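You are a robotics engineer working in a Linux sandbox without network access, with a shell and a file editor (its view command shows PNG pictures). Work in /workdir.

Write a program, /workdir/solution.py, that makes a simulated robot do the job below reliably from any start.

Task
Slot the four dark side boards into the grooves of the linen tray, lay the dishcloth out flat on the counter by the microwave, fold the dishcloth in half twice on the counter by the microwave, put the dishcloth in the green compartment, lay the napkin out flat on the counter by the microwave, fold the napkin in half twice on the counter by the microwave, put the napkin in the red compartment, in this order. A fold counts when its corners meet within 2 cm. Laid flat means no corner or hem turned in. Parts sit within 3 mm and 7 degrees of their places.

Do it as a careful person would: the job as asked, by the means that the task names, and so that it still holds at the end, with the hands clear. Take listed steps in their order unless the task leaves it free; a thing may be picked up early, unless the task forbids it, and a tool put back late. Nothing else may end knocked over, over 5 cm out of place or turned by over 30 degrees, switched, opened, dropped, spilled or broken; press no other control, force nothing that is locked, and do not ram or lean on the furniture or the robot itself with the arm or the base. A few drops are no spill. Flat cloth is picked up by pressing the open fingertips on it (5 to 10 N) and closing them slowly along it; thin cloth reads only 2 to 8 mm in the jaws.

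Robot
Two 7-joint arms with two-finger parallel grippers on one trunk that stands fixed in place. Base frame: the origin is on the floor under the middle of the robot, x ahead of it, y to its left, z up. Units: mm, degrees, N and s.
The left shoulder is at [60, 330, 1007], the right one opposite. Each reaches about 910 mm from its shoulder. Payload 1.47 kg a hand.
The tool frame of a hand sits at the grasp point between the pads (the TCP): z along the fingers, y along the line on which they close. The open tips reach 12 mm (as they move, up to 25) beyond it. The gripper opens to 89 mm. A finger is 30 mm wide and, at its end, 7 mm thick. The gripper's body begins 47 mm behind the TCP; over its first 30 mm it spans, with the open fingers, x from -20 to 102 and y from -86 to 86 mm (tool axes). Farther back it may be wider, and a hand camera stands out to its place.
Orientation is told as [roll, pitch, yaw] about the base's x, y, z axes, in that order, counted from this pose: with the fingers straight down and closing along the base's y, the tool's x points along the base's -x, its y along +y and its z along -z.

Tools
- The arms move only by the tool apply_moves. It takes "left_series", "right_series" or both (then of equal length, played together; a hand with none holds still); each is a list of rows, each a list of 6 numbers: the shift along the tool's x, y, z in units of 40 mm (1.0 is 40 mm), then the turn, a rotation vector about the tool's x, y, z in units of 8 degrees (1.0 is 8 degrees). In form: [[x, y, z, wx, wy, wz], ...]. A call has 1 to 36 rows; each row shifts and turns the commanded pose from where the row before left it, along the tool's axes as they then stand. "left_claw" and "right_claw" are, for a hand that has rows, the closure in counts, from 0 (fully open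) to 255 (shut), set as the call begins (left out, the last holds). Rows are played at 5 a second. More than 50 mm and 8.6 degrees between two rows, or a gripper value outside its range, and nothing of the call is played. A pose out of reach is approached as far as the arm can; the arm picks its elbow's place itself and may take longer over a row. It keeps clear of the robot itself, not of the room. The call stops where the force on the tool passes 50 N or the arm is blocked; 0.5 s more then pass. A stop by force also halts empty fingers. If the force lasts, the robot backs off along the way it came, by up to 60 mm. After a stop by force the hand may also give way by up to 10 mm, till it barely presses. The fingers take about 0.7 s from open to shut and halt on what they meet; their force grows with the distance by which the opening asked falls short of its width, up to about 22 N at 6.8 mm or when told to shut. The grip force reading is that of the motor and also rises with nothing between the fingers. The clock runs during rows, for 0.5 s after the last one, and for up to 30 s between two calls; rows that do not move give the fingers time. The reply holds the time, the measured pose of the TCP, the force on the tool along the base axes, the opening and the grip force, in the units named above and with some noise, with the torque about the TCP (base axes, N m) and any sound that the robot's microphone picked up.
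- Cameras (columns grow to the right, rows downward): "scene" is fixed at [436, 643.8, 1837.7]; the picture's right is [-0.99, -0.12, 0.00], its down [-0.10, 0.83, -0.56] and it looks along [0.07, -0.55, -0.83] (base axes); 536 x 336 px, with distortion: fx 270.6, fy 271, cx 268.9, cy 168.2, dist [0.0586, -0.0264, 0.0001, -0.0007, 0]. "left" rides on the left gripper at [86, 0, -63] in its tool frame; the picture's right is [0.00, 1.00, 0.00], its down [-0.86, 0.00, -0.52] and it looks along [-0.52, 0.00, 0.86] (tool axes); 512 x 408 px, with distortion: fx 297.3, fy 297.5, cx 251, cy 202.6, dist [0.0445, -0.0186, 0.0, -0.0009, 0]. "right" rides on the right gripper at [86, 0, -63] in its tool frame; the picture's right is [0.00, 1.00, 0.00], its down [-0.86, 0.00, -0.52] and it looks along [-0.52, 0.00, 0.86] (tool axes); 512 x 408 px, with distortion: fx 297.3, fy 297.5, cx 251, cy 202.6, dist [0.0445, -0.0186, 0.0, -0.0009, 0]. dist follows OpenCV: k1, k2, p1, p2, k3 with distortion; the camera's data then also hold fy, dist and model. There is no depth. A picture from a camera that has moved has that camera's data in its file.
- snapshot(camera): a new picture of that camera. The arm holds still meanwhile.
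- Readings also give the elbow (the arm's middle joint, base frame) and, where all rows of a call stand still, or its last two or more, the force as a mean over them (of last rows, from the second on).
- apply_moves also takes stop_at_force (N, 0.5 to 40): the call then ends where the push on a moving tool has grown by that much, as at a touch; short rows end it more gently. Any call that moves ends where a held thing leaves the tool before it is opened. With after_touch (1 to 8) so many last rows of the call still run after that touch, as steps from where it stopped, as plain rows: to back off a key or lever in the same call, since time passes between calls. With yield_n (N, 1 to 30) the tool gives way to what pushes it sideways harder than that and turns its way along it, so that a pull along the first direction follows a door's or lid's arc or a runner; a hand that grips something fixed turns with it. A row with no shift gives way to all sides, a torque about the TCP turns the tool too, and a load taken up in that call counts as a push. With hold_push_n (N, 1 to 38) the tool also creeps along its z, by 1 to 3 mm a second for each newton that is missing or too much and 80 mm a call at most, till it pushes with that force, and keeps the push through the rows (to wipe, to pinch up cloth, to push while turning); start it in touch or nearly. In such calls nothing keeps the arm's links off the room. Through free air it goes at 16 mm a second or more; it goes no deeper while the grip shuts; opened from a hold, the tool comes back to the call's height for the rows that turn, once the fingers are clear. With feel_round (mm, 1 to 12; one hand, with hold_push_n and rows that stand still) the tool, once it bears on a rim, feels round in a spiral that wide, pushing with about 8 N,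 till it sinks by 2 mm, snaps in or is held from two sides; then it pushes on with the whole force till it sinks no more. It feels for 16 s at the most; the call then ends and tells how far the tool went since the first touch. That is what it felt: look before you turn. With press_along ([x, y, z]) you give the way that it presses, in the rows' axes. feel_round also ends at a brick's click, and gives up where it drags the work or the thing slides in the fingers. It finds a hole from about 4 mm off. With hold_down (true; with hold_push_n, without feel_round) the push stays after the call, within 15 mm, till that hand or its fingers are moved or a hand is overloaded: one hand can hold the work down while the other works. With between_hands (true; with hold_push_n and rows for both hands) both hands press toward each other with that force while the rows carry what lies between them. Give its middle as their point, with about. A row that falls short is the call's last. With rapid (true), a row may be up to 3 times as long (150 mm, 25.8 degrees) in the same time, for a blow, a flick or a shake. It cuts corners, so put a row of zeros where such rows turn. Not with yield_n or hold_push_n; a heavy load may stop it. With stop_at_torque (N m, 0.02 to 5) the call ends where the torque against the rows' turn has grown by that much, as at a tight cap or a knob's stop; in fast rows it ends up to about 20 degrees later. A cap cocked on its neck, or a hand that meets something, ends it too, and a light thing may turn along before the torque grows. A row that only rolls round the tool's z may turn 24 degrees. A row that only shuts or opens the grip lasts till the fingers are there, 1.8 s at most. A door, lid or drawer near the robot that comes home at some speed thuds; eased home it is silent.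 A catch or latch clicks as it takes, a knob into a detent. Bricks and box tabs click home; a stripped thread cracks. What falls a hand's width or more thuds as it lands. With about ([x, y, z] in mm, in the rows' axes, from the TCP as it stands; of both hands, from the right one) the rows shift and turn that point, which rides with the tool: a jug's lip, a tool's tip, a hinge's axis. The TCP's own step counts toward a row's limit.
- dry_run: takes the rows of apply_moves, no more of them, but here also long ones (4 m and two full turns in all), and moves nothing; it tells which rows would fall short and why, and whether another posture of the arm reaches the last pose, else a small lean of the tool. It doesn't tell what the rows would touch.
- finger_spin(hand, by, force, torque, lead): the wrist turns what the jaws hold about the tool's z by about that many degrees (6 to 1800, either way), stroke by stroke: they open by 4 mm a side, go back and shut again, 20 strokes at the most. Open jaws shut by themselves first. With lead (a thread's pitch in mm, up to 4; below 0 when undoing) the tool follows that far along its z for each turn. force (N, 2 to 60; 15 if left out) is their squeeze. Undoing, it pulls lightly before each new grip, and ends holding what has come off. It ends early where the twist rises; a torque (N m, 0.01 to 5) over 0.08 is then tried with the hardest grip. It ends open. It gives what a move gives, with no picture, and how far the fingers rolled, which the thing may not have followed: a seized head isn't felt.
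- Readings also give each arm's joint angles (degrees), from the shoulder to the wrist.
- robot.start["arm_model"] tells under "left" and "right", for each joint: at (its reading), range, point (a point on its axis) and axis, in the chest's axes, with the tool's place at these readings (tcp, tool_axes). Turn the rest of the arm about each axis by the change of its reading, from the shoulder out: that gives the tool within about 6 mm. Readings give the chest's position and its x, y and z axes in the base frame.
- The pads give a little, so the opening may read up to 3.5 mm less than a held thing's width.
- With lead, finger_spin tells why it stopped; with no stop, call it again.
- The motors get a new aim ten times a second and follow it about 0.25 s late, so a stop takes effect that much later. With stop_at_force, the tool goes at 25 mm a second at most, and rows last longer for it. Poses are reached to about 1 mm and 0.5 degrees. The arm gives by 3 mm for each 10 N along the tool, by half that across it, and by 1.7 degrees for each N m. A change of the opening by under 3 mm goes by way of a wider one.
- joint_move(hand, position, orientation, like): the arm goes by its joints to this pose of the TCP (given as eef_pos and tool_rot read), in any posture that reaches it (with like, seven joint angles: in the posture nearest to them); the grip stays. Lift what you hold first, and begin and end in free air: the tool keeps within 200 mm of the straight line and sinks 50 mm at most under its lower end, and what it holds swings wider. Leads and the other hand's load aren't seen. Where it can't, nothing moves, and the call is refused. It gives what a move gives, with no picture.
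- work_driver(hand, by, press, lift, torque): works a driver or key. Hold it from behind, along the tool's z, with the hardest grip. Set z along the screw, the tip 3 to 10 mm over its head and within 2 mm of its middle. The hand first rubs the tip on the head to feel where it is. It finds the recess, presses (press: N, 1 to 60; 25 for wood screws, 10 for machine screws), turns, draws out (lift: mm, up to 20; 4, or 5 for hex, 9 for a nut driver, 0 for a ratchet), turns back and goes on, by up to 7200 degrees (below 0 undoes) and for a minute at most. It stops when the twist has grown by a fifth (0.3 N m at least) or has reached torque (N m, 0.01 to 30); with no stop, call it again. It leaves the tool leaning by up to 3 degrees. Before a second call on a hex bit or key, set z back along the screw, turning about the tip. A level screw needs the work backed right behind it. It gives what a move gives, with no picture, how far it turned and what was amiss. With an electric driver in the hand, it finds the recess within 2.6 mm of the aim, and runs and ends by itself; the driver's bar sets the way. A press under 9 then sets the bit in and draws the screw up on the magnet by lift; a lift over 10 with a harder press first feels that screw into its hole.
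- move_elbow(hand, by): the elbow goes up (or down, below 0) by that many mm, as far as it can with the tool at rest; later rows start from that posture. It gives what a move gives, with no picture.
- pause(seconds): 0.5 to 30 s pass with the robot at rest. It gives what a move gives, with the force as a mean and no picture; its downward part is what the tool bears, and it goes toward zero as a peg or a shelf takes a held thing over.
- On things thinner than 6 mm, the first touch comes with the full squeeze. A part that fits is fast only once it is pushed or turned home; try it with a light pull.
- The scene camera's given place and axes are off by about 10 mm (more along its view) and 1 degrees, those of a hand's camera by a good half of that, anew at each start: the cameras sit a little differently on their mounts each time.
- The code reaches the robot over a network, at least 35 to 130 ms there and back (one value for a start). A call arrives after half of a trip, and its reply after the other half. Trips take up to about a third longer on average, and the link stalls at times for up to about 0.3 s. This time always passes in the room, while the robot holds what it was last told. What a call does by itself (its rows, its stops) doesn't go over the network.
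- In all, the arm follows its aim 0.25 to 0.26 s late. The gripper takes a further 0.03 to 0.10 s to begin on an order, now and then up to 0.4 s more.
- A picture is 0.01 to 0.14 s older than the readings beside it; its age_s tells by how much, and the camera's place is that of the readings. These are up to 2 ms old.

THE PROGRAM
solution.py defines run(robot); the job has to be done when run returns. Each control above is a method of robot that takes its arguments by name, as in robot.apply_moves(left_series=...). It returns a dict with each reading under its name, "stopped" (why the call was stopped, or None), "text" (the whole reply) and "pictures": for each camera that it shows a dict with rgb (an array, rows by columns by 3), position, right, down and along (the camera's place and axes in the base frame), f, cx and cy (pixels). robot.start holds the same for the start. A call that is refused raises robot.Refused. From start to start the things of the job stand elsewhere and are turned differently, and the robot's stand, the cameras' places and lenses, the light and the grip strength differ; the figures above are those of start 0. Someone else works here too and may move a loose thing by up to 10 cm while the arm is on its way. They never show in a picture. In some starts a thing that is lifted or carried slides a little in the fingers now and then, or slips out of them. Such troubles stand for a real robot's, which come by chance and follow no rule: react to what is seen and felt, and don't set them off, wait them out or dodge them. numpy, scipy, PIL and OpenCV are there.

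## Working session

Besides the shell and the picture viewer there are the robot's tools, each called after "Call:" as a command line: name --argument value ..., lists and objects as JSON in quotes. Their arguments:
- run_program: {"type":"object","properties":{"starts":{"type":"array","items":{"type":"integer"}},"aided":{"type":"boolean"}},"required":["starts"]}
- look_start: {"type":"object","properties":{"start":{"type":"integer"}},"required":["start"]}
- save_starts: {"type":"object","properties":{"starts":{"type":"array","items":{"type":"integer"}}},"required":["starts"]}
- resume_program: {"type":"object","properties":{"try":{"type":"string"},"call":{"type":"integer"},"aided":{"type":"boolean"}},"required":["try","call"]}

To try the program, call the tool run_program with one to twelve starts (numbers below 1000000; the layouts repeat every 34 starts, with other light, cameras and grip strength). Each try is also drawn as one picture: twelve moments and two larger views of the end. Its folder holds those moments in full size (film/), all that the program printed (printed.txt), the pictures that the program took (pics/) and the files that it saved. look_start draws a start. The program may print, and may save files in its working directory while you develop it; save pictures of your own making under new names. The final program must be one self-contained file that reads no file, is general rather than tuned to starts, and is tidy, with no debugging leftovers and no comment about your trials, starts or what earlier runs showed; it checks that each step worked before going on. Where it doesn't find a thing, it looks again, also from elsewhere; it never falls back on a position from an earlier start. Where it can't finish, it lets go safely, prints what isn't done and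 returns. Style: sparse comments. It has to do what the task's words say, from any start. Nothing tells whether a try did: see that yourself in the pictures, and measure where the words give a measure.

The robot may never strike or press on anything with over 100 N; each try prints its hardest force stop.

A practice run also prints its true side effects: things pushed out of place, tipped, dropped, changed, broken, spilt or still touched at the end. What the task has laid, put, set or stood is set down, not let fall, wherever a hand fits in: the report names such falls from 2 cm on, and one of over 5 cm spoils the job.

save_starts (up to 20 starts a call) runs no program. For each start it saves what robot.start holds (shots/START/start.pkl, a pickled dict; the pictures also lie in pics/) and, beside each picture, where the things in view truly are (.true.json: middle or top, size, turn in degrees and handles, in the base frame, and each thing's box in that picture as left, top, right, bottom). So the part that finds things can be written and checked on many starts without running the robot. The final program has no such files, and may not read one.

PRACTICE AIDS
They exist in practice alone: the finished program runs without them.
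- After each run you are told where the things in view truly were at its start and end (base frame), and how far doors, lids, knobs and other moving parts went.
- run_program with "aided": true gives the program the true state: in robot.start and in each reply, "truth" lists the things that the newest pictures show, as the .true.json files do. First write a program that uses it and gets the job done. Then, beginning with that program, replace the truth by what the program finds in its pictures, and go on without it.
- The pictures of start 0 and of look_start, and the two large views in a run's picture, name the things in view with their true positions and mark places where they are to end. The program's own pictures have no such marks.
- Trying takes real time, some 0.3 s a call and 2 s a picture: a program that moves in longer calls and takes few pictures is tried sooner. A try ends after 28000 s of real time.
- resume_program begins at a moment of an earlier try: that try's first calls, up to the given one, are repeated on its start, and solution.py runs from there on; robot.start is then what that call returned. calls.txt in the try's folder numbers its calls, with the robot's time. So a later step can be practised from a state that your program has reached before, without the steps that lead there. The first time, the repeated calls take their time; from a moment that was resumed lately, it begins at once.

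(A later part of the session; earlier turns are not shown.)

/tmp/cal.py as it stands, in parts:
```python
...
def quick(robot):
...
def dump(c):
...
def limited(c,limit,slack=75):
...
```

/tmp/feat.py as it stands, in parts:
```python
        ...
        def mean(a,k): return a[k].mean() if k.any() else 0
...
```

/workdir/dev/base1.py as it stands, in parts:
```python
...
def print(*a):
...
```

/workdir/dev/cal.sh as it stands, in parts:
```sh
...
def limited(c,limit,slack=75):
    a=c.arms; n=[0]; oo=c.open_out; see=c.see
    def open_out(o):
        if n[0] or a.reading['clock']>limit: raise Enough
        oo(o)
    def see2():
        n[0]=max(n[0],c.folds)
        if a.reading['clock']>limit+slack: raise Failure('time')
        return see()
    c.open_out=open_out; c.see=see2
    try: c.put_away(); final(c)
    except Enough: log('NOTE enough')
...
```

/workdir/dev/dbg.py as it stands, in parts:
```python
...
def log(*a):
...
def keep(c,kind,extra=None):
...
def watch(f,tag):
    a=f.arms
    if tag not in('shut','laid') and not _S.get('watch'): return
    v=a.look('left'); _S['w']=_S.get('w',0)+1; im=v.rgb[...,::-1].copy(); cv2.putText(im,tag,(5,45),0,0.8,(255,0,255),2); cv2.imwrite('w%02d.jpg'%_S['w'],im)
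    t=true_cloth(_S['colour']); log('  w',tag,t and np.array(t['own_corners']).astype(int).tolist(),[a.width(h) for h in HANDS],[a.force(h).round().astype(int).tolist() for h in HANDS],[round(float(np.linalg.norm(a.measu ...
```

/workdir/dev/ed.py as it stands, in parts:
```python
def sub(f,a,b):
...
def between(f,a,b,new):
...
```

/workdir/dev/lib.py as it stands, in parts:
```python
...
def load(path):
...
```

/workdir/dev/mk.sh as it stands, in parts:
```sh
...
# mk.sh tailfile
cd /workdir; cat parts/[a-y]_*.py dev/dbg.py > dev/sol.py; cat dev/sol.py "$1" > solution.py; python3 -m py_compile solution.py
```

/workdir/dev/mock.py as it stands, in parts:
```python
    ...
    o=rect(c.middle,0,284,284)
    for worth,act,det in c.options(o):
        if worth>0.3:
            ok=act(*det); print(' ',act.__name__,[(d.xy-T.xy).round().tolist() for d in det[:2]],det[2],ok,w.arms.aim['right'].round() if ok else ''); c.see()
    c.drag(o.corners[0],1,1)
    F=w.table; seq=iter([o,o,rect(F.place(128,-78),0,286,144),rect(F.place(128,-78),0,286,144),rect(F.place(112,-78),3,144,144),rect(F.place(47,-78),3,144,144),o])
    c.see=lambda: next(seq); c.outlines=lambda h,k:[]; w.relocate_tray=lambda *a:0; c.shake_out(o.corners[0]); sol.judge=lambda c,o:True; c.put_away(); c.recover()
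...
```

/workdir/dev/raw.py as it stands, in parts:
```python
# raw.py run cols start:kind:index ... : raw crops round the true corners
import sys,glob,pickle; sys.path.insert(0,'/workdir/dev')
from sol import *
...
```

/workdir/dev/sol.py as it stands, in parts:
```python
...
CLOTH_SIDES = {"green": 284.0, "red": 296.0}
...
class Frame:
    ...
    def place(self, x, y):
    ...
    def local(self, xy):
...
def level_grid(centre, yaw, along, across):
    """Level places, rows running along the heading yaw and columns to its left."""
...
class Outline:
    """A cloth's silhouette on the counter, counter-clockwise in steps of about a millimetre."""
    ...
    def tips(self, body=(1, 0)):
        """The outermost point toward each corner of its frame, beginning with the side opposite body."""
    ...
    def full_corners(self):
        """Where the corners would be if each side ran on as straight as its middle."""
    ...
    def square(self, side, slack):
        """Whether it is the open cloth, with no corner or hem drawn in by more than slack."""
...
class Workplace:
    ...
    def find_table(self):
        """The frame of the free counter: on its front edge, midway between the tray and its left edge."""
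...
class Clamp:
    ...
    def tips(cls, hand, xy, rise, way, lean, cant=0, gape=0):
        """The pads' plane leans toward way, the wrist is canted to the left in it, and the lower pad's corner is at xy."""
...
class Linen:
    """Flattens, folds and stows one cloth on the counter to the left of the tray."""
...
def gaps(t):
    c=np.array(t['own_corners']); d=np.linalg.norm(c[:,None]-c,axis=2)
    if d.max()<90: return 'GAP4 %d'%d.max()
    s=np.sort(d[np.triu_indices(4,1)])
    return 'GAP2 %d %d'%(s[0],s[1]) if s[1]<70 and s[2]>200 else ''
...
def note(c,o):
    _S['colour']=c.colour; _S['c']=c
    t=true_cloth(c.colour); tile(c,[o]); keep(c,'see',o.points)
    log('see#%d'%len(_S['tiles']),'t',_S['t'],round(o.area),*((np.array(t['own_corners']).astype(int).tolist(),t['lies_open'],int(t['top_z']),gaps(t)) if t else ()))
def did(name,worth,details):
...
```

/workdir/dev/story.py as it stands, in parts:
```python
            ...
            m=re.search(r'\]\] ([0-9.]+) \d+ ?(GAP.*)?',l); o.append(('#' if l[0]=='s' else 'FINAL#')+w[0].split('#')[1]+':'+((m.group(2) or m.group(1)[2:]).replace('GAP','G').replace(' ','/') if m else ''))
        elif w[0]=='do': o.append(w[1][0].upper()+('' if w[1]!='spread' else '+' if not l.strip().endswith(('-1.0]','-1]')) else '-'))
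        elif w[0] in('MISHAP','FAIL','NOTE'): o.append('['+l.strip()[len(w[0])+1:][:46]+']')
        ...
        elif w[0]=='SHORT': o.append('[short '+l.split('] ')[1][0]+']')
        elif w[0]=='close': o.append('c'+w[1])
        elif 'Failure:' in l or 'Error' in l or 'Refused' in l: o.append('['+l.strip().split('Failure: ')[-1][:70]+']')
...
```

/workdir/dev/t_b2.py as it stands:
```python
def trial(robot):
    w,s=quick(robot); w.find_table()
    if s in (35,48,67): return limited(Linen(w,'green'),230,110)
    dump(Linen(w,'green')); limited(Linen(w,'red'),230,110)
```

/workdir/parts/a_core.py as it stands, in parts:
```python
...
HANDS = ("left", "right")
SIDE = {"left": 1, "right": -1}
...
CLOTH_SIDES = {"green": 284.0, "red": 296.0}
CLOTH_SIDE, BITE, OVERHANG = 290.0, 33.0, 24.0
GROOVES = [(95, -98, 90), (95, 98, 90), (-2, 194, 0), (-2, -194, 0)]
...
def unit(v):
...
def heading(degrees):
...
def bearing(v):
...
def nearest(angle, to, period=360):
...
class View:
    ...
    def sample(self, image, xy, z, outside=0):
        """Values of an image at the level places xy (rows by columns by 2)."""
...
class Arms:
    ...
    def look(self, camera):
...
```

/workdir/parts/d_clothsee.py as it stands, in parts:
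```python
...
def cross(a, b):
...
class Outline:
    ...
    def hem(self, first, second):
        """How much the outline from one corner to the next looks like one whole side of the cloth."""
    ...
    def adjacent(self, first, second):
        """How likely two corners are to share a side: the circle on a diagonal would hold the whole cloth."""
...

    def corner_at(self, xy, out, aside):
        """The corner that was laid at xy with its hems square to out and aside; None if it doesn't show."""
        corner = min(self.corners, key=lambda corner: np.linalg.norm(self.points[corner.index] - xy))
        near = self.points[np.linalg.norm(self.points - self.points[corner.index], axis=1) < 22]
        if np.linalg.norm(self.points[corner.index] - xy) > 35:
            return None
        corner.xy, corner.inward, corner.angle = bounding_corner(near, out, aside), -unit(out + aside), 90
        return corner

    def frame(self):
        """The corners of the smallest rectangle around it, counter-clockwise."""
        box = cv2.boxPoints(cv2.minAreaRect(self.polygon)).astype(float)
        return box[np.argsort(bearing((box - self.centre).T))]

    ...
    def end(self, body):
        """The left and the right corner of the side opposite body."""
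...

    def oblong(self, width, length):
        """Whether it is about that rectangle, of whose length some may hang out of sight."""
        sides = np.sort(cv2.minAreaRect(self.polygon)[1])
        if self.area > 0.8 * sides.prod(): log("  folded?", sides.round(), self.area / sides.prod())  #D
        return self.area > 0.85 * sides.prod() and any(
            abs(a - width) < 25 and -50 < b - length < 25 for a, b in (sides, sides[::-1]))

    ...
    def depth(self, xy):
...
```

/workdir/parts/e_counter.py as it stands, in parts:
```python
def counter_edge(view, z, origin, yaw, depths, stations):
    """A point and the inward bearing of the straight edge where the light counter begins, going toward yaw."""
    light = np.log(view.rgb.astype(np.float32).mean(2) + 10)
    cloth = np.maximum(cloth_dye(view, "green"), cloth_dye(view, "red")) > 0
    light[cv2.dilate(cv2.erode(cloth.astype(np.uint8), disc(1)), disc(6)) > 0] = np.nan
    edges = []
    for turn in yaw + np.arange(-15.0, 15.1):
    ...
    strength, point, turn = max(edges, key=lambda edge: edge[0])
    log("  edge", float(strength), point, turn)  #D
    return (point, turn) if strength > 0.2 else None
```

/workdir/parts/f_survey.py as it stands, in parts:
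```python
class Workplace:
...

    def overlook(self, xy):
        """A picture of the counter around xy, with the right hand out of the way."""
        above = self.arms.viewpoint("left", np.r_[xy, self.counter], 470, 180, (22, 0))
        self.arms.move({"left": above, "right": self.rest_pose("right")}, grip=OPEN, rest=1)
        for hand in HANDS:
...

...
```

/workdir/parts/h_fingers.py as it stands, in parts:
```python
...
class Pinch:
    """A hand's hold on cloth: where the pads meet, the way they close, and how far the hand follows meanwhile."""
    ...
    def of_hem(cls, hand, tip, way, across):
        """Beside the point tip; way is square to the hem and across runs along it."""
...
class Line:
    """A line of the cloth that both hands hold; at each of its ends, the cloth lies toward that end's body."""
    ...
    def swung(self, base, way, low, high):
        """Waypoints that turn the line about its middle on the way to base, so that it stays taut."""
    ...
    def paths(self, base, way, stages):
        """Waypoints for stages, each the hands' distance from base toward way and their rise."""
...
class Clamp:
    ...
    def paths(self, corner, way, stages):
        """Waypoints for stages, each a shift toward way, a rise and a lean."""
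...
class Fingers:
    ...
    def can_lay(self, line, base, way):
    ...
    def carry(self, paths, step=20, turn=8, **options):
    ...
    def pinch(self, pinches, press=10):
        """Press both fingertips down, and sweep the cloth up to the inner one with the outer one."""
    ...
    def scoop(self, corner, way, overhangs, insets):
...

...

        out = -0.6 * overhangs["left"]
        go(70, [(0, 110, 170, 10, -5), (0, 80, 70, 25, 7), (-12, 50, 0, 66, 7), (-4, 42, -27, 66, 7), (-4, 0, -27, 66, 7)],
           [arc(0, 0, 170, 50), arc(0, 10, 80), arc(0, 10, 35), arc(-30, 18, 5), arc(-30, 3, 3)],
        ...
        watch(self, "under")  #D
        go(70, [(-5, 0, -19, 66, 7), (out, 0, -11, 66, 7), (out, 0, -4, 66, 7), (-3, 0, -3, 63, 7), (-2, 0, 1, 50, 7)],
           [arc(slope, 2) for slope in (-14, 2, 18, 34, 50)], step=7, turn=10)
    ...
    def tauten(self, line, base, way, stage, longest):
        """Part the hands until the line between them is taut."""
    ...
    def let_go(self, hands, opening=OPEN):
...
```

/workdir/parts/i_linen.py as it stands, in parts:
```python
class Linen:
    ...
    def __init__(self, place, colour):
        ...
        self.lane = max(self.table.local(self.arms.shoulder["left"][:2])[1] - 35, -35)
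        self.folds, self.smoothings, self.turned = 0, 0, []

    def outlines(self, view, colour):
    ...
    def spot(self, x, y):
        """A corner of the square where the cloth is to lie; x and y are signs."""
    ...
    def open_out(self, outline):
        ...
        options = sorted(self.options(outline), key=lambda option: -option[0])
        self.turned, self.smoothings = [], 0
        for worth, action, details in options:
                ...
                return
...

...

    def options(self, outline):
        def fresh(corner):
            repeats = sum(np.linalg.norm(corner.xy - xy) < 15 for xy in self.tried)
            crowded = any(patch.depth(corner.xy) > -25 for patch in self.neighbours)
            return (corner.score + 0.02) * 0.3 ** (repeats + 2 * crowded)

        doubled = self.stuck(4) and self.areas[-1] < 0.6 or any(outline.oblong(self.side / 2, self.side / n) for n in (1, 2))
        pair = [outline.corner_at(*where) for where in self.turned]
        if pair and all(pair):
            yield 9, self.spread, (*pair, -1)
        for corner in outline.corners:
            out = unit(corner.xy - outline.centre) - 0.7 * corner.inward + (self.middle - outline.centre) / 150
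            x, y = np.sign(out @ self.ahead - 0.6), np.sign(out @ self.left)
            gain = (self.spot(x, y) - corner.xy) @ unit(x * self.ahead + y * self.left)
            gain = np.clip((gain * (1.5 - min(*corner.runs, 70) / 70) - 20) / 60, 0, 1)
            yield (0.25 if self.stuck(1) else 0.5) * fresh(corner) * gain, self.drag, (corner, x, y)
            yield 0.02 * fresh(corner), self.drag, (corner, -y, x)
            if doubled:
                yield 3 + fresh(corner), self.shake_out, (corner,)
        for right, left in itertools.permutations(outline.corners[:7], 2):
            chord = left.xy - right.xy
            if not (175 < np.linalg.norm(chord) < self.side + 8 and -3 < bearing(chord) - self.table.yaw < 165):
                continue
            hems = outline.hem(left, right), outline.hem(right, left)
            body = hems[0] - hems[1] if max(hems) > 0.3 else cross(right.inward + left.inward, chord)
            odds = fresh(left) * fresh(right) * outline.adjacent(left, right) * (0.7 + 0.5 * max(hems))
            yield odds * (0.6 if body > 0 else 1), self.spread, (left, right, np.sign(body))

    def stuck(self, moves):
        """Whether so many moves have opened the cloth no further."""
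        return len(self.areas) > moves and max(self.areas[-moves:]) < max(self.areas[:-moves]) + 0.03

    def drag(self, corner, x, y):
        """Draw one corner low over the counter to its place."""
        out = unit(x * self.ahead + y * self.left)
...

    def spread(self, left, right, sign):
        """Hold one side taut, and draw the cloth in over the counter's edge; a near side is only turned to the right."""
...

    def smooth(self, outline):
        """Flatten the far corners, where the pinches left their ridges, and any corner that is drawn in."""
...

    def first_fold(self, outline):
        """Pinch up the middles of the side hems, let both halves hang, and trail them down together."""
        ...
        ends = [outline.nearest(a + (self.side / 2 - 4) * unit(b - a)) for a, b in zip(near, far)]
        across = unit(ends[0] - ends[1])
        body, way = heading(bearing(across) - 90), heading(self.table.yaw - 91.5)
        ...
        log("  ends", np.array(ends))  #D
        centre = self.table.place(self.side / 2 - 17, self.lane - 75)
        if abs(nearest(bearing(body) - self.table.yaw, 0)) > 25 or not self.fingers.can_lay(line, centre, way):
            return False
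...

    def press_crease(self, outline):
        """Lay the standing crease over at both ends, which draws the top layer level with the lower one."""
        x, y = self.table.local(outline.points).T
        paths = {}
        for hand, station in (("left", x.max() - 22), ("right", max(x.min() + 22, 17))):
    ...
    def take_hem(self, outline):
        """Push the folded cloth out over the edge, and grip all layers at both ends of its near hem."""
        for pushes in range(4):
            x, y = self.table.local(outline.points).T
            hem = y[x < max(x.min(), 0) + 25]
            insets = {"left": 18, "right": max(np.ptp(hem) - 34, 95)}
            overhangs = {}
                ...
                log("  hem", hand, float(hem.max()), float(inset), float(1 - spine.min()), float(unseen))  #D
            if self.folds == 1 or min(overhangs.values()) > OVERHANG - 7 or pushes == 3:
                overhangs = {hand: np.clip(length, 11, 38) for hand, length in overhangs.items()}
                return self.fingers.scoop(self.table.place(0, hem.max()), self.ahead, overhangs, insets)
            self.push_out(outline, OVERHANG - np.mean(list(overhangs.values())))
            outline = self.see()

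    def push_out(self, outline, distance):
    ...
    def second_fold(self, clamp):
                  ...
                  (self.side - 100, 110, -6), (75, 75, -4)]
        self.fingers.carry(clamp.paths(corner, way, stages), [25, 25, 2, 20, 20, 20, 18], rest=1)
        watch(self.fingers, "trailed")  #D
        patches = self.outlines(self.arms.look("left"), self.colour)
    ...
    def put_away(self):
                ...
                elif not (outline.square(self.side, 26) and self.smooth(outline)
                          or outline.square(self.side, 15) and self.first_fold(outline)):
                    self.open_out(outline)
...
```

```bash
cd /workdir && python3 dev/story.py 051; python3 dev/fs.py 049,051; python3 dev/curl.py 049,051; nproc; free -g
```

```text
2: #1:26 #2:20 D #3:28 S- #4:94 I I #5:97 #6:G2/6/17 [short r] #7:G2/3/12 #9:G4/12 #10:G4/16 #11:G4/16 #12:G4/16 FINAL#13:G4/10
7: #1:26 #2:20 D [the pinch came up empty] #3:21 D #4:24 S- #5:68 S- #6:96 I I #7:97 #8:G2/10/12 #9:G2/9/12 #11:G4/20 #12:G4/20 FINAL#13:25
15: #1:26 #2:20 D #3:28 S- #4:94 I I #5:97 #6:G2/7/18 #7:G2/3/15 #9:32 [enough]
22: #1:26 #2:20 D #3:28 S- #4:96 I I #5:97 #6:G2/5/8 #7:G2/2/7 #9:G4/8 #10:G4/8 #11:G4/8 #12:G4/8 [the hem was missed] #13:G4/9 #14:G4/9 #15:G4/10 #16:G4/10 [the hem was missed] #17:G4/10 #18:G4/10 #19:G4/9 #20:G4/9 [the hem was missed] #21:G4/7 #22:G4/7 #23:G4/8 #24:G4/7 [the hem was missed] [time]
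26: #1:26 #2:20 D #3:27 S- #4:88 I I I #5:93 #6:G2/10/20 #7:G2/3/17 #9:32 [enough]
34: #1:26 #2:20 D #3:27 S- #4:67 S- #5:97 I I #6:99 #7:G2/12/18 #8:G2/10/14 #10:29 #11:29 FINAL#12:30
35: #1:26 D #2:30 S- #3:57 D #4:90 I I I #5:96 #6:G2/17/38 #7:G2/18/37 #9:G4/76 [enough]
37: #1:26 #2:20 D [the pinch came up empty] #3:21 D #4:30 S- #5:68 S- #6:88 I I I #7:95 #8:G2/11/12 #9:G2/9/11 #11:G4/27 #12:G4/28 #13:G4/28 #14:G4/28 FINAL#15:G4/31
39: #1:26 #2:20 D #3:28 S- #4:65 S- #5:92 I I #6:97 #7:G2/12/12 #8:G2/8/10 #10:G4/19 #11:G4/21 FINAL#12:G4/21
48: #1:26 D #2:29 S- #3:50 S- #4:46 S- #5:45 D #6:48 S- #7:47 S #8:32 D #9:35 D #10:36 D #11:36 [enough]
56: #1:26 #2:20 D #3:28 D #4:32 D #5:32 S- #6:96 I I #7:97 #8:G2/5/14 #9:G2/2/11 [STOP] #11:G4/23 #12:G4/22 #13:G4/22 #14:G4/21 [the hem was missed] #15:G4/21 #16:G4/22 #17:G4/22 #18:G4/21 [the hem was missed] #19:G4/21 #20:G4/22 #21:G4/21 #22:G4/21 [the hem was missed] [time]
67: #1:26 D #2:59 S- D #3:62 S+ [short l] [short r] [STOP] [the left hand fell short] #4:39 S+ #5:41 S- S- #6:69 S- #7:71 S+ [STOP] [stopped in row 19 (left hand): the force on th] [short r] #8:35 D #9:33 S- #10:47 [enough]
D 49/15#4 L275 far 261,-40 -3,1,3 near -21,-44,-4 -3,3,2 h22/21 w[4.2,2.8] || G4/21 12,17,-5 1,16,1 11,17,-2 h27/31 w[6.3,4.5] F G4/25
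D 49/2#4 L271 far 260,11 4,3,2 near -22,4,-14 6,5,10 h19/19 w[3.1,3.9] || G4/9 0,4,-1 -2,3,6 -6,-2,2
D 49/22#4 L276 far 264,12 1,1,1 near -20,10,1 7,-2,7 h21/22 w[2.8,4.3] || G4/14 5,6,-3 1,-2,8 0,6,5 h25/34 w[5.2,3.6] F G4/11
D 49/26#4 L274
D 49/34#10 L272 far 258,6 6,5,3 near -24,3,-13 3,-1,17 h17/22 w[2.6,2.6] || G4/22 2,11,-1 7,9,19 2,6,12 h17/25 w[4.0,4.4] F G4/18
D 49/35#15 L279 far 271,16 -7,-3,7 near -25,11,-3 2,6,6 h22/25 w[3.7,2.4] || G4/16 3,-5,-7 2,0,9 -1,-5,7 h28/21 w[3.1,10.5] F G4/44
D 49/39#4 L277 far 266,-41 -3,-2,3 near -19,-49,1 -1,2,2 h20/20 w[2.5,2.7] || G4/10 2,-1,-3 1,7,3 2,4,0 h19/28 w[6.3,3.9] F G4/12
D 49/48#17 L282 far 261,66 -1,-1,8 near -5,47,-7 -18,15,14 h25/18 w[2.3,8.6] || G4/28 4,1,2 -4,-4,21 9,-13,-3 h15/19 w[3.8,4.1] F G4/26
D 49/7#4 L279 far 272,-37 -14,1,5 near -14,-36,5 -11,-9,0 h26/21 w[2.7,3.8] || G4/24 18,9,-8 0,-5,0 14,9,-4 h31/30 w[4.9,5.2]
D 51/34#6 L281 far 277,7 -9,2,-4 near -6,13,-12 -8,4,12 h12/17 w[1.9,3.2] ||  24,38,5 14,38,9 115,-92,3 h17/23 w[2.7,4.1] F 
D 51/35#5 L273 far 260,10 18,1,-4 near -25,-2,-9 20,30,10 h19/16 w[1.7,4.3] || G4/76 16,69,7 21,73,3 31,41,2
D 51/37#7 L275 far 275,-37 0,7,7 near -7,-31,-12 -7,4,8 h13/17 w[2.4,9.4] || G4/27 -2,3,0 -4,7,10 21,-1,1 h22/16 w[3.7,1.4] F G4/31
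D 51/39#6 L280 far 279,-41 -8,4,0 near -6,-32,-3 -6,6,6 h13/17 w[3.1,1.9] || G4/19 5,4,2 -2,4,15 9,-3,0 h20/22 w[5.0,3.8] F G4/21
D 51/7#7 L282 far 276,-38 -9,2,-2 near -10,-28,-12 -5,2,11 h14/17 w[4.1,2.1] || G4/20 3,1,1 -1,1,20 6,-6,4 h21/22 w[4.0,3.2] F 
N 49/22#23 L280 far 265,14 2,1,0 near -9,-14,-25 -9,25,5 h16/22 w[1.4,3.3] ||  36,111,2 35,111,3 129,-43,9
N 49/37#14 L281 far 252,-50 3,3,2 near -17,-42,-26 -7,3,1 h9/9 w[3.1,4.5] || G4/17 4,11,0 -7,6,12 -6,2,5 h20/20 w[3.2,4.4] F G4/78
N 51/15#5 L281 far 276,-43 1,3,0 near -8,-41,-12 -8,6,12 h15/19 w[1.3,8.8] ||  38,102,3 26,104,3 143,-68,12
N 51/2#5 L283 far 279,9 0,3,0 near -10,13,-11 -3,3,12 h12/19 w[3.9,2.1] || G4/12 -1,-1,-1 4,3,9 4,-2,10 h18/23 w[3.2,4.1] F G4/10
N 51/22#5 L282 far 278,10 -1,2,0 near -13,14,-9 -4,1,6 h13/17 w[2.5,2.1] || G4/8 3,3,-1 -3,7,3 -1,6,0 h14/15 w[2.4,0.0]
N 51/26#5 L278 far 275,5 2,3,0 near 3,10,1 -15,6,-7 h11/17 w[1.6,2.1] ||  33,99,6 32,102,8 155,-35,11
N 51/56#7 L283 far 279,11 -2,0,1 near -10,14,-11 -5,1,10 h14/17 w[2.2,2.0] || G4/23 5,7,0 4,7,20 15,-3,2 h10/12 w[3.4,0.0]
49/15#4 FL 7 Sl(z5)2.5  | FR 1 Sr(z1)3.3  | NL 1 Dl(z1)3.0 
49/2#4 FL 1 Dl(z1)2.3 Sl(z1)2.5  | FR 4 Sr(z4)2.7 
49/22#4 FL 14 Sl(z1)3.2  | FR 1 Sr(z1)2.2  | NL 1 Sl(z19)2.7  | NR 8 
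49/22#23 FL 1 Sl(z1)2.0  | FR 14 Dl(z3)3.9 Sr(z1)9.2 
49/26#4 FL 10 Sl(z4)3.7  | FR 1 Sr(z1)3.4  | NL 1 Dl(z1)2.7 
49/34#10 FL 1 Dl(z1)2.8 Dl(z1)2.7 Sl(z1)7.5 Sr(z1)9.5 Sl(z1)2.7  | FR 1 Sr(z3)7.4 Sl(z22)6.7 Sl(z1)2.8 Sl(z1)2.9 Sr(z1)3.1  | NR 11 
49/35#15 FL 1 Dl(z19)6.6 Sr(z1)2.6 Sl(z1)2.3  | FR 1 Sl(z1)3.1 Dl(z1)6.8 Sl(z1)10.2 Dl(z3)2.0 Sr(z1)2.0  | NL 7 Sr(z1)3.0 Sr(z1)3.2 Sr(z1)2.6 Sl(z1)2.8  | NR 9 Sr(z1)2.3 
49/37#14 FL 1 Dl(z1)2.6 Sr(z1)8.3 Dl(z1)3.8 Sl(z1)3.1  | FR 1 Sr(z1)2.7 Sr(z1)2.0  | NL 1 Sl(z19)2.6 Sl(z3)3.0 Dl(z1)2.9  | NR 8 Dl(z3)0.6 Dl(z1)2.0 
49/39#4 FL 8 Sl(z5)2.3  | FR 1 Sr(z1)2.7  | NL 2 Dl(z1)3.8 
49/48#17 FL 1 Sr(z1)1.9 Sr(z1)3.7 Sr(z1)2.6  | FR 9 Dl(z3)2.1 Sr(z17)1.8  | NL 5 Sl(z1)2.7  | NR 4 Sl(z19)4.7 Sl(z20)2.4 Sl(z1)2.8 
49/7#4 FL 9 Sl(z4)2.8  | FR 1 Sr(z1)3.1  | NL 1 Dl(z1)3.9 
51/15#5 FL 1 Sl(z1)2.0  | FR 13 Dl(z3)3.1 Sr(z1)1.9 
51/2#5 FL 1 Sl(z1)2.3  | FR 8 Dl(z3)2.0 Sr(z1)8.1 
51/22#5 FL 1 Sl(z1)3.8  | FR 2 Dl(z3)2.7 Sr(z1)2.4 
51/26#5 FL 1 Sl(z1)2.8  | FR 13 Dl(z3)2.0 Sr(z1)2.1 
51/34#6 FL 1 Sr(z1)2.0 Sl(z1)2.2  | FR 10 Dl(z3)2.2 Sr(z11)2.3  | NL 6 Sl(z1)3.0 
51/35#5 FL 1 Sl(z1)2.8  | NL 1 Dl(z19)6.5 Dl(z1)2.7  | NR 2 Sr(z1)3.1 
51/37#7 FL 10 Sr(z1)2.4 Sl(z12)3.4  | FR 12 Dl(z3)0.2 Dl(z1)2.8 Sr(z12)2.0  | NL 2 Sl(z1)2.8 
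51/39#6 FL 1 Sr(z1)2.0 Sl(z1)2.1  | FR 11 Dl(z3)2.9 Sr(z15)3.4  | NL 1 Sl(z1)3.5 
51/56#7 FL 1 Sl(z1)2.2  | FR 8 Dl(z3)2.5 Dl(z1)2.5 Sr(z1)1.9  | NL 3 Dl(z1)3.5 
51/7#7 FL 1 Sr(z1)1.8 Sl(z2)2.2  | FR 10 Dl(z3)0.4 Dl(z1)1.3 Sr(z10)2.0  | NL 1 Sl(z1)6.3 
2
               total        used        free      shared  buff/cache   available
Mem:               3           0           3           0           0           3
Swap:              0           0           0
```

```bash
cd /workdir && mkdir -p dev/keep051 && cp parts/* dev/keep051/ && cat > dev/sides.py <<'E'
import sys,glob,pickle,numpy as np,os
sys.path.insert(0,'/workdir/dev'); os.chdir('/tmp')
from sol import *
for r in sys.argv[1].split(','):
  for f in sorted(glob.glob(f'/workdir/runs/{r}_start*/k*.pkl')):
    k=pickle.load(open(f,'rb'))
    if k['kind']!='see' or not k['truth'] or k['truth']['lies_open']<0.9: continue
    o=Outline(k['extra'],True,np.zeros((1,2))); s=CLOTH_SIDES[k['colour']]
    t=o.tips(); F=np.array(o.full_corners()); C=np.array(k['truth']['own_corners']); C=C[[np.argmin(np.linalg.norm(C[:,:2]-p,axis=1)) for p in t]]
    L=lambda P:(np.linalg.norm(P[:,:2]-np.roll(P[:,:2],-1,0),axis=1)-s).round().astype(int).tolist()
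    print(f.split('/')[-2][1:].replace('_start','/'),k['tile'],k['colour'][0],k['truth']['lies_open'],'tips',L(t),'full',L(F),'true',L(C),'z',(C[:,2]-910).astype(int).tolist(),int(k['truth']['top_z']-910),'A',round(np.sqrt(o.area)-s),int(o.square(s,15)))
E
python3 dev/sides.py 049,051
```

```text
49/15 3 g 0.96 tips [-9, -5, -40, -8] full [-4, -5, -18, -6] true [-1, -3, -22, -7] z [1, 1, 1, 9] 14 A -10 0
49/15 4 g 0.99 tips [-8, -6, -16, -7] full [-5, -5, -13, -4] true [-1, -1, -8, -6] z [1, 1, 1, 7] 9 A -7 1
49/2 3 g 0.95 tips [-7, -31, -15, -9] full [-4, -19, -18, 0] true [0, -26, -12, 0] z [1, 1, 9, 1] 23 A -12 1
49/2 4 g 0.98 tips [-7, -18, -7, -6] full [-5, -10, -10, -1] true [0, -12, -3, 1] z [1, 1, 4, 1] 11 A -7 1
49/22 4 g 0.96 tips [-14, -11, -9, -8] full [-10, -13, -5, -9] true [-7, -6, -3, -5] z [1, 8, 1, 14] 14 A -9 1
49/22 22 r 0.94 tips [-9, -26, -31, -12] full [-12, -23, -18, -9] true [0, -22, -25, -4] z [1, 1, 14, 1] 14 A -16 1
49/22 23 r 0.97 tips [-10, -15, -15, -10] full [-18, -18, -9, -7] true [-2, -12, -12, -4] z [1, 1, 14, 1] 14 A -12 1
49/26 3 g 0.95 tips [-10, -6, -25, -25] full [-2, 1, -21, -17] true [-2, -3, -21, -29] z [1, 1, 2, 17] 17 A -13 1
49/26 4 g 0.97 tips [-10, -5, -13, -17] full [-4, -1, -15, -11] true [-2, 0, -6, -17] z [1, 1, 1, 10] 13 A -9 1
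49/34 9 g 0.95 tips [-7, -16, -32, -11] full [2, -15, -28, -1] true [-2, -11, -28, -11] z [1, 11, 1, 1] 16 A -13 1
49/34 10 g 0.99 tips [-7, -10, -11, -9] full [-6, -13, -9, 0] true [-3, -6, -6, -2] z [1, 11, 1, 1] 11 A -7 1
49/35 14 r 0.95 tips [-9, -18, -28, -12] full [-7, -22, -14, 0] true [-8, -14, -25, -10] z [7, 9, 1, 1] 17 A -13 1
49/35 15 r 0.97 tips [-10, -9, -15, -11] full [-8, -9, -13, -8] true [-8, -6, -8, -9] z [7, 9, 1, 1] 9 A -10 1
49/37 13 r 0.96 tips [-8, -13, -35, -11] full [-12, -11, -15, -11] true [-1, -10, -26, -11] z [1, 8, 2, 1] 13 A -12 1
49/37 14 r 0.97 tips [-8, -12, -20, -11] full [-14, -10, -13, -10] true [-1, -9, -13, -5] z [1, 8, 1, 1] 8 A -11 1
49/39 3 g 0.97 tips [-9, -5, -39, -7] full [-3, -3, -19, -10] true [-1, -3, -19, -5] z [2, 1, 1, 10] 13 A -11 0
49/39 4 g 1.0 tips [-10, -6, -12, -4] full [-7, -7, -8, -4] true [-2, 1, -3, -1] z [2, 1, 1, 8] 9 A -6 1
49/48 14 r 0.91 tips [-15, -23, -25, -58] full [-11, -2, -12, -33] true [-16, -22, -67, -36] z [5, 5, 15, 1] 24 A -18 0
49/48 15 r 0.95 tips [-18, -10, -32, -15] full [-15, -7, -6, -21] true [-16, -19, -31, -10] z [5, 4, 11, 1] 11 A -13 1
49/48 16 r 0.96 tips [-16, -9, -34, -16] full [-14, -7, -8, -21] true [-16, -19, -32, -10] z [5, 4, 10, 1] 11 A -13 1
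49/48 17 r 0.96 tips [-16, -8, -34, -16] full [-15, -6, -7, -23] true [-16, -17, -32, -10] z [5, 4, 9, 1] 11 A -13 1
49/7 3 g 0.97 tips [-8, -3, -26, -8] full [-2, -4, -12, -6] true [-1, -2, -20, -7] z [1, 1, 1, 13] 14 A -7 1
49/7 4 g 0.99 tips [-8, -4, -14, -4] full [-2, -5, -9, -3] true [-2, 0, -8, -2] z [1, 1, 1, 9] 9 A -5 1
51/15 4 r 0.94 tips [-7, -23, -53, -12] full [-9, -18, -23, -9] true [0, -18, -46, -7] z [1, 1, 4, 1] 25 A -17 0
51/15 5 r 0.97 tips [-10, -16, -17, -13] full [-17, -14, -8, -9] true [-3, -14, -15, -8] z [1, 1, 13, 1] 13 A -12 1
51/2 4 r 0.94 tips [-7, -12, -38, -10] full [-10, -27, -17, -8] true [0, -3, -34, -6] z [1, 1, 4, 1] 17 A -15 1
51/2 5 r 0.97 tips [-10, -10, -16, -11] full [-15, -14, -6, -10] true [-3, -3, -12, -6] z [1, 1, 8, 1] 8 A -11 1
51/22 4 r 0.96 tips [-10, -19, -40, -10] full [-12, -23, -14, -12] true [-1, -10, -31, -6] z [1, 1, 1, 1] 12 A -15 1
51/22 5 r 0.97 tips [-12, -13, -15, -11] full [-20, -17, -4, -6] true [-4, -6, -8, -4] z [1, 1, 2, 1] 6 A -11 1
51/26 5 r 0.93 tips [-8, -12, -45, -8] full [-3, -19, -32, -3] true [0, -7, -46, -4] z [1, 1, 13, 1] 14 A -16 1
51/34 5 r 0.97 tips [-15, -11, -24, -20] full [-15, -7, -9, -12] true [-14, -4, -22, -14] z [6, 1, 12, 1] 12 A -12 1
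51/34 6 r 0.99 tips [-18, -10, -12, -17] full [-20, -10, -1, -7] true [-17, -4, -8, -9] z [6, 1, 10, 1] 10 A -10 1
51/35 4 g 0.9 tips [-16, -21, -45, -11] full [1, -18, -32, -26] true [-11, -14, -40, -6] z [1, 2, 1, 1] 28 A -20 1
51/35 5 g 0.96 tips [-5, -19, -13, -10] full [-6, -11, -13, -14] true [-1, -12, -8, -3] z [1, 2, 1, 1] 14 A -11 1
51/37 7 r 0.95 tips [-14, -11, -21, -20] full [-15, -10, -20, -11] true [-7, -5, -19, -14] z [2, 1, 12, 10] 14 A -14 1
51/39 5 r 0.92 tips [-11, -21, -39, -35] full [-10, -7, -22, -28] true [-12, -17, -36, -29] z [1, 1, 13, 1] 17 A -18 0
51/39 6 r 0.97 tips [-13, -12, -21, -21] full [-17, -11, -7, -15] true [-15, -8, -18, -13] z [1, 1, 11, 1] 11 A -13 1
51/56 6 r 0.96 tips [-12, -7, -28, -11] full [-10, -18, -16, -12] true [-2, -3, -25, -6] z [3, 1, 7, 1] 12 A -14 1
51/56 7 r 0.97 tips [-11, -9, -14, -10] full [-13, -15, -9, -9] true [-3, -2, -12, -5] z [3, 1, 8, 1] 8 A -11 1
51/7 6 r 0.96 tips [-11, -7, -20, -19] full [-12, -6, -12, -10] true [-13, -3, -19, -13] z [1, 1, 11, 1] 11 A -11 1
51/7 7 r 0.97 tips [-12, -7, -12, -19] full [-15, -7, -5, -12] true [-15, -2, -9, -11] z [1, 1, 10, 1] 10 A -10 1
```

```bash
cd /workdir && cat > /tmp/e.py <<'E'
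import sys; sys.path.insert(0,'/workdir/dev')
from ed import *
L='parts/i_linen.py'; H='parts/h_fingers.py'; D='parts/d_clothsee.py'
sub(L,"self.folds, self.smoothings, self.turned = 0, 0, []","self.folds, self.smoothings, self.last_side = 0, 0, (np.zeros((2, 2)), 1)")
sub(L,"self.turned, self.smoothings = [], 0","self.smoothings = 0")
between(L,"    def options(self","    def stuck",'''    def options(self, outline):
        """Each possible move, with the odds that it helps."""
        def fresh(corner):
            repeats = sum(np.linalg.norm(corner.xy - xy) < 15 for xy in self.tried)
            crowded = any(patch.depth(corner.xy) > -12 for patch in self.neighbours)
            return 0.3 ** (repeats + 2 * crowded)

        doubled = self.stuck(4) and self.areas[-1] < 0.6 or any(outline.oblong(self.side / 2, self.side / n) for n in (1, 2))
        for corner in outline.corners:
            odds = (corner.score + 0.02) * fresh(corner)
            out = unit(corner.xy - outline.centre) - 0.7 * corner.inward + (self.middle - outline.centre) / 150
            x, y = np.sign(out @ self.ahead - 0.6), np.sign(out @ self.left)
            gain = (self.spot(x, y) - corner.xy) @ unit(x * self.ahead + y * self.left)
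            gain = np.clip((gain * (1.5 - min(*corner.runs, 70) / 70) - 20) / 60, 0, 1)
            yield (0.25 if self.stuck(1) else 0.5) * odds * gain, self.drag, (corner, x, y)
            yield 0.02 * odds, self.drag, (corner, -y, x)
            if doubled:
                yield 3 + odds, self.shake_out, (corner,)
        for right, left in itertools.permutations(outline.corners[:7], 2):
            chord = left.xy - right.xy
            if not (175 < np.linalg.norm(chord) < self.side + 8 and -15 < bearing(chord) - self.table.yaw < 165):
                continue
            hems = outline.hem(left, right), outline.hem(right, left)
            if (hems[0] - hems[1] if max(hems) > 0.3 else cross(right.inward + left.inward, chord)) < 0:
                odds = (left.score + 0.02) * outline.adjacent(left, right) * (0.7 + 0.5 * max(hems))
                odds = (right.score + 0.02) * (odds + 0.3 * (1 - left.score) * (self.areas[-1] > 0.38))
                yield odds * fresh(left) * fresh(right) * self.promise(left, right), self.spread, (left, right)

    def promise(self, left, right):
        """What is left to gain if these corners are the ones that the last spread laid."""
        ends, promise = self.last_side
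        return promise if np.linalg.norm(ends - [left.xy, right.xy], axis=1).max() < 45 else 1

''')
between(L,"    def spread(self","    def smooth",'''    def spread(self, left, right):
        """Hold one side taut, and draw the cloth in over the counter's edge."""
        base, way = self.middle, -self.ahead
        corners = dict(zip(HANDS, (left, right)))
        bodies = [corner.hems(-SIDE[hand])[1] for hand, corner in corners.items()]
        for flips in itertools.product((-1, 1), repeat=2):
            pinches = [Pinch.of_hem(hand, corners[hand].xy, *corners[hand].hems(flip * SIDE[hand]))
                       for hand, flip in zip(HANDS, flips)]
            line = Line(pinches, [left.xy, right.xy], bodies)
            if line.sense < 0 and self.fingers.can_lay(line, base, way):
                break
        else:
            return False
        if flips != (-1, -1): log("NOTE flips", *flips)  #D
        self.fingers.pinch(line.pinches, 8)
        aloft = base + 111 * way
        line.length = min(line.length, self.side) - 8
        self.fingers.carry(line.swung(aloft, way, 80, 290), 30, 12)
        self.fingers.tauten(line, aloft, way, (0, 290), self.side + 18)
        self.fingers.carry(line.paths(base, way, [(196, 285), (196, 280), (196, 210), (81, 180), (-69, 95), (-136, 14)]),
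                           [25, 2, 20, 25, 25, 20])
        self.fingers.let_go(HANDS, 26)
        ends = np.array([base - 136 * way + line.length / 2 * SIDE[hand] * line.left(way) for hand in HANDS])
        whole_side = abs(line.length - self.side) < 15
        self.laid = list(zip(ends, (left.score, right.score))) if whole_side else []
        self.last_side = ends, self.promise(left, right) * (0.5 if whole_side else 0.1)
        self.tried = []
        return True

''')
between(L,"    def first_fold","        across = unit(ends[0]",'''    def saddle(self, outline):
        """How much higher the far right and near left corners stand than the others, by a second picture from aside."""
        views = [self.arms.look("left"), self.place.overlook(outline.centre, 32)]
        patches = [self.outlines(view, self.colour) for view in views]
        total = 0
        for x, y in itertools.product((1, -1), repeat=2) if all(patches) else ():
            out = 0.6 * x * self.ahead + 0.8 * y * self.left
            tips = [patch[0].points[np.argmax(patch[0].points @ out)] for patch in patches]
            slants = [(tip - view.origin[:2]) / (view.origin[2] - self.place.counter) for tip, view in zip(tips, views)]
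            total -= x * y * ((tips[0] - tips[1]) @ out) / ((slants[0] - slants[1]) @ out)
            log("  height", x, y, float(((tips[0] - tips[1]) @ out) / ((slants[0] - slants[1]) @ out)))  #D
        keep(self, "side"); log("NOTE", "AP"[int(total <= 0)], round(total))  #D
        return total

    def first_fold(self, outline):
        """Pinch up the middles of two hems and trail both halves down together, with curled corners kept off the bottom."""
        lower = -self.left if self.saddle(outline) > 0 else self.ahead
        near, far = outline.end(lower), outline.end(-lower)[::-1]
        ends = [outline.nearest((a + b) / 2 - 2 * lower) for a, b in zip(near, far)]
''')
sub(L,"centre = self.table.place(self.side / 2 - 17, self.lane - 75)","centre = self.table.place(self.side / 2 - 20, self.lane - 75)")
sub(L,"if abs(nearest(bearing(body) - self.table.yaw, 0)) > 25 or not","if body @ lower < 0.9 or not")
between(L,"        for pushes in range(4):","            x, y = self.table.local(outline.points).T\n            hem","        play = 0\n        for pushes in range(4):\n")
sub(L,'insets = {"left": 18,','insets = {"left": 11,')
sub(L,'''            if self.folds == 1 or min(overhangs.values()) > OVERHANG - 7 or pushes == 3:''','''            missing = OVERHANG - min(overhangs["left"] + 3, overhangs["right"])
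            if self.folds == 1 or missing < 4 or pushes == 3:''')
sub(L,"            self.push_out(outline, OVERHANG - np.mean(list(overhangs.values())))\n","            play += min(missing, 8) if pushes else 0\n            self.push_out(outline, missing + play)\n")
sub(L,"or outline.square(self.side, 15) and self.first_fold","or outline.flat(self.side) and self.first_fold")
sub(L,'''        self.fingers.carry(clamp.paths(corner, way, stages), [25, 25, 2, 20, 20, 20, 18], rest=1)
''','''        self.fingers.carry(clamp.paths(corner, way, stages[:1]), 25); watch(self.fingers, "lifted")  #D
        self.fingers.carry(clamp.paths(corner, way, stages), [25, 25, 2, 20, 20, 20, 18], rest=1)
''')
sub('parts/a_core.py',"290.0, 33.0, 24.0","290.0, 33.0, 23.0")
between(D,"    def corner_at","    def frame","")
sub(D,"    def oblong(self",'''    def flat(self, side):
        """Whether it is the open cloth, with no side shortened by a pleat."""
        tips = self.tips()
        return self.square(side, 15) and np.linalg.norm(tips - np.roll(tips, 1, 0), axis=1).min() > side - 25

    def oblong(self''')
sub(H,'''        out = -0.6 * overhangs["left"]\n''','')
sub(H,"(-4, 42, -27, 66, 7), (-4, 0, -27, 66, 7)]","(-2.5, 38, -27, 66, 7), (-2.5, 0, -27, 66, 7)]")
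sub(H,"[(-5, 0, -19, 66, 7), (out, 0, -11, 66, 7), (out, 0, -4, 66, 7), (-3, 0, -3, 63, 7), (-2, 0, 1, 50, 7)]","[(-2.5, 0, -16, 66, 7), (-5, 0, -9, 66, 7), (-6, 0, -4, 66, 7), (-3, 0, -3, 63, 7), (-2, 0, 1, 50, 7)]")
sub('parts/f_survey.py','''    def overlook(self, xy):''','''    def overlook(self, xy, slant=0):''')
sub('parts/f_survey.py',"470, 180, (22, 0))","470, 180, (22, slant))")
between('parts/e_counter.py',"    edges = []",'    log("  edge"','''    turn = yaw
    for spread in (np.arange(-15.0, 15.1), np.arange(-1, 1.1, 0.2)):
        edges = []
        for trial in turn + spread:
            strip = view.sample(light, level_grid(origin, trial, depths, stations), z, np.nan)
            step = np.nan_to_num(np.tanh(2 * (strip[4:] - strip[:-4]))).mean(1)
            edges.append((step.max(), origin + depths[step.argmax() + 2] * heading(trial), trial))
        strength, point, turn = max(edges, key=lambda edge: edge[0])
''')
sub('dev/dbg.py',"if tag not in('shut','laid')","if tag not in('shut','laid','lifted')")
sub('dev/mock.py',"    for worth,act,det in c.options(o):","    c.areas=[1]\n    for worth,act,det in c.options(o):")
sub('dev/mock.py',"for d in det[:2]],det[2],ok","for d in det[:2]],ok")
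sub('dev/mock.py',"    F=w.table;","    for sd in (1,-1): c.saddle=lambda o:sd; w.overlook(o.centre,32); print('  fold',sd,c.first_fold(o)); c.folds=0\n    F=w.table;")
sub('dev/story.py',"+('' if w[1]!='spread' else '+' if not l.strip().endswith(('-1.0]','-1]')) else '-')","+('h' if w[1]=='shake_out' else '')")
sub('dev/story.py',"        elif w[0]=='close'","        elif w[0]=='taut': o[-1]+=w[1][:3]\n        elif w[0]=='close'")
E
python3 /tmp/e.py && dev/cal.sh dev/t_b2.py && python3 dev/mock.py; grep -h "edge" runs/051_*/log.txt | head -24
```

```text
(0, 0)
  spread [[167.0, 273.0], [-117.0, 273.0]] True [ 651.  147. 1061. -180.   20.   16.]
  fold 1 True
  fold -1 True
(50, 50)
  spread [[167.0, 273.0], [-117.0, 273.0]] True [ 697.  194. 1061. -180.   32.   26.]
  fold 1 True
  fold -1 True
(0, 100)
  spread [[167.0, 273.0], [-117.0, 273.0]] True [ 648.  243. 1060. -180.   29.   28.]
  fold 1 True
  fold -1 True
(-50, -50)
  spread [[167.0, 273.0], [-117.0, 273.0]] True [ 606.  101. 1059. -180.    9.    7.]
  fold 1 True
  fold -1 True
(-50, 50)
  spread [[167.0, 273.0], [-117.0, 273.0]] True [ 602.  197. 1061. -180.   18.   17.]
  fold 1 True
  fold -1 True
  edge 0.84 [309.9, 324.8] -0.18
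  edge 0.85 [310.6, 549.8] -90.18
  edge 0.89 [360.0, 274.8] -0.01
  edge 0.83 [360.0, 498.8] -90.01
  edge 0.83 [359.5, 274.0] 0.04
  edge 0.78 [359.3, 500.0] -89.96
  edge 0.89 [361.1, 274.5] 0.04
  edge 0.86 [360.9, 499.5] -89.96
  edge 0.87 [360.7, 275.1] -0.13
  edge 0.84 [361.2, 499.1] -90.13
  edge 0.89 [359.2, 276.1] -0.06
  edge 0.83 [359.4, 500.1] -90.06
  edge 0.81 [411.3, 323.7] 0.32
  edge 0.79 [410.0, 548.7] -89.68
  edge 0.85 [311.5, 325.4] -0.00
  edge 0.87 [311.5, 549.4] -90.00
  edge 0.88 [313.0, 224.8] -0.20
  edge 0.86 [313.8, 447.7] -90.20
  edge 0.87 [359.9, 273.9] 0.02
  edge 0.81 [359.8, 498.9] -89.98
  edge 0.82 [360.8, 374.6] -0.07
  edge 0.83 [361.0, 599.6] -90.07
  edge 0.88 [410.1, 323.9] 0.14
  edge 0.87 [409.6, 548.9] -89.86
```

```bash
cd /workdir && cp dev/keep051/e_counter.py parts/ && cat > dev/t_b3.py <<'E'
def trial(robot):
    w,s=quick(robot); w.find_table(); c=Linen(w,'green')
    try:
        if not limited(c,150,110): dump(c)
    except Failure as f:
        log('FAIL',f); dump(Linen(w,'green'))
    limited(Linen(w,'red'),320,90)
E
sed -i "s/try: c.put_away(); final(c)$/try: c.put_away(); final(c); return True/" dev/cal.sh && dev/cal.sh dev/t_b3.py && python3 dev/mock.py | tail -3
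```

```text
  spread [[167.0, 273.0], [-117.0, 273.0]] True [ 602.  197. 1061. -180.   18.   17.]
  fold 1 True
  fold -1 True
```

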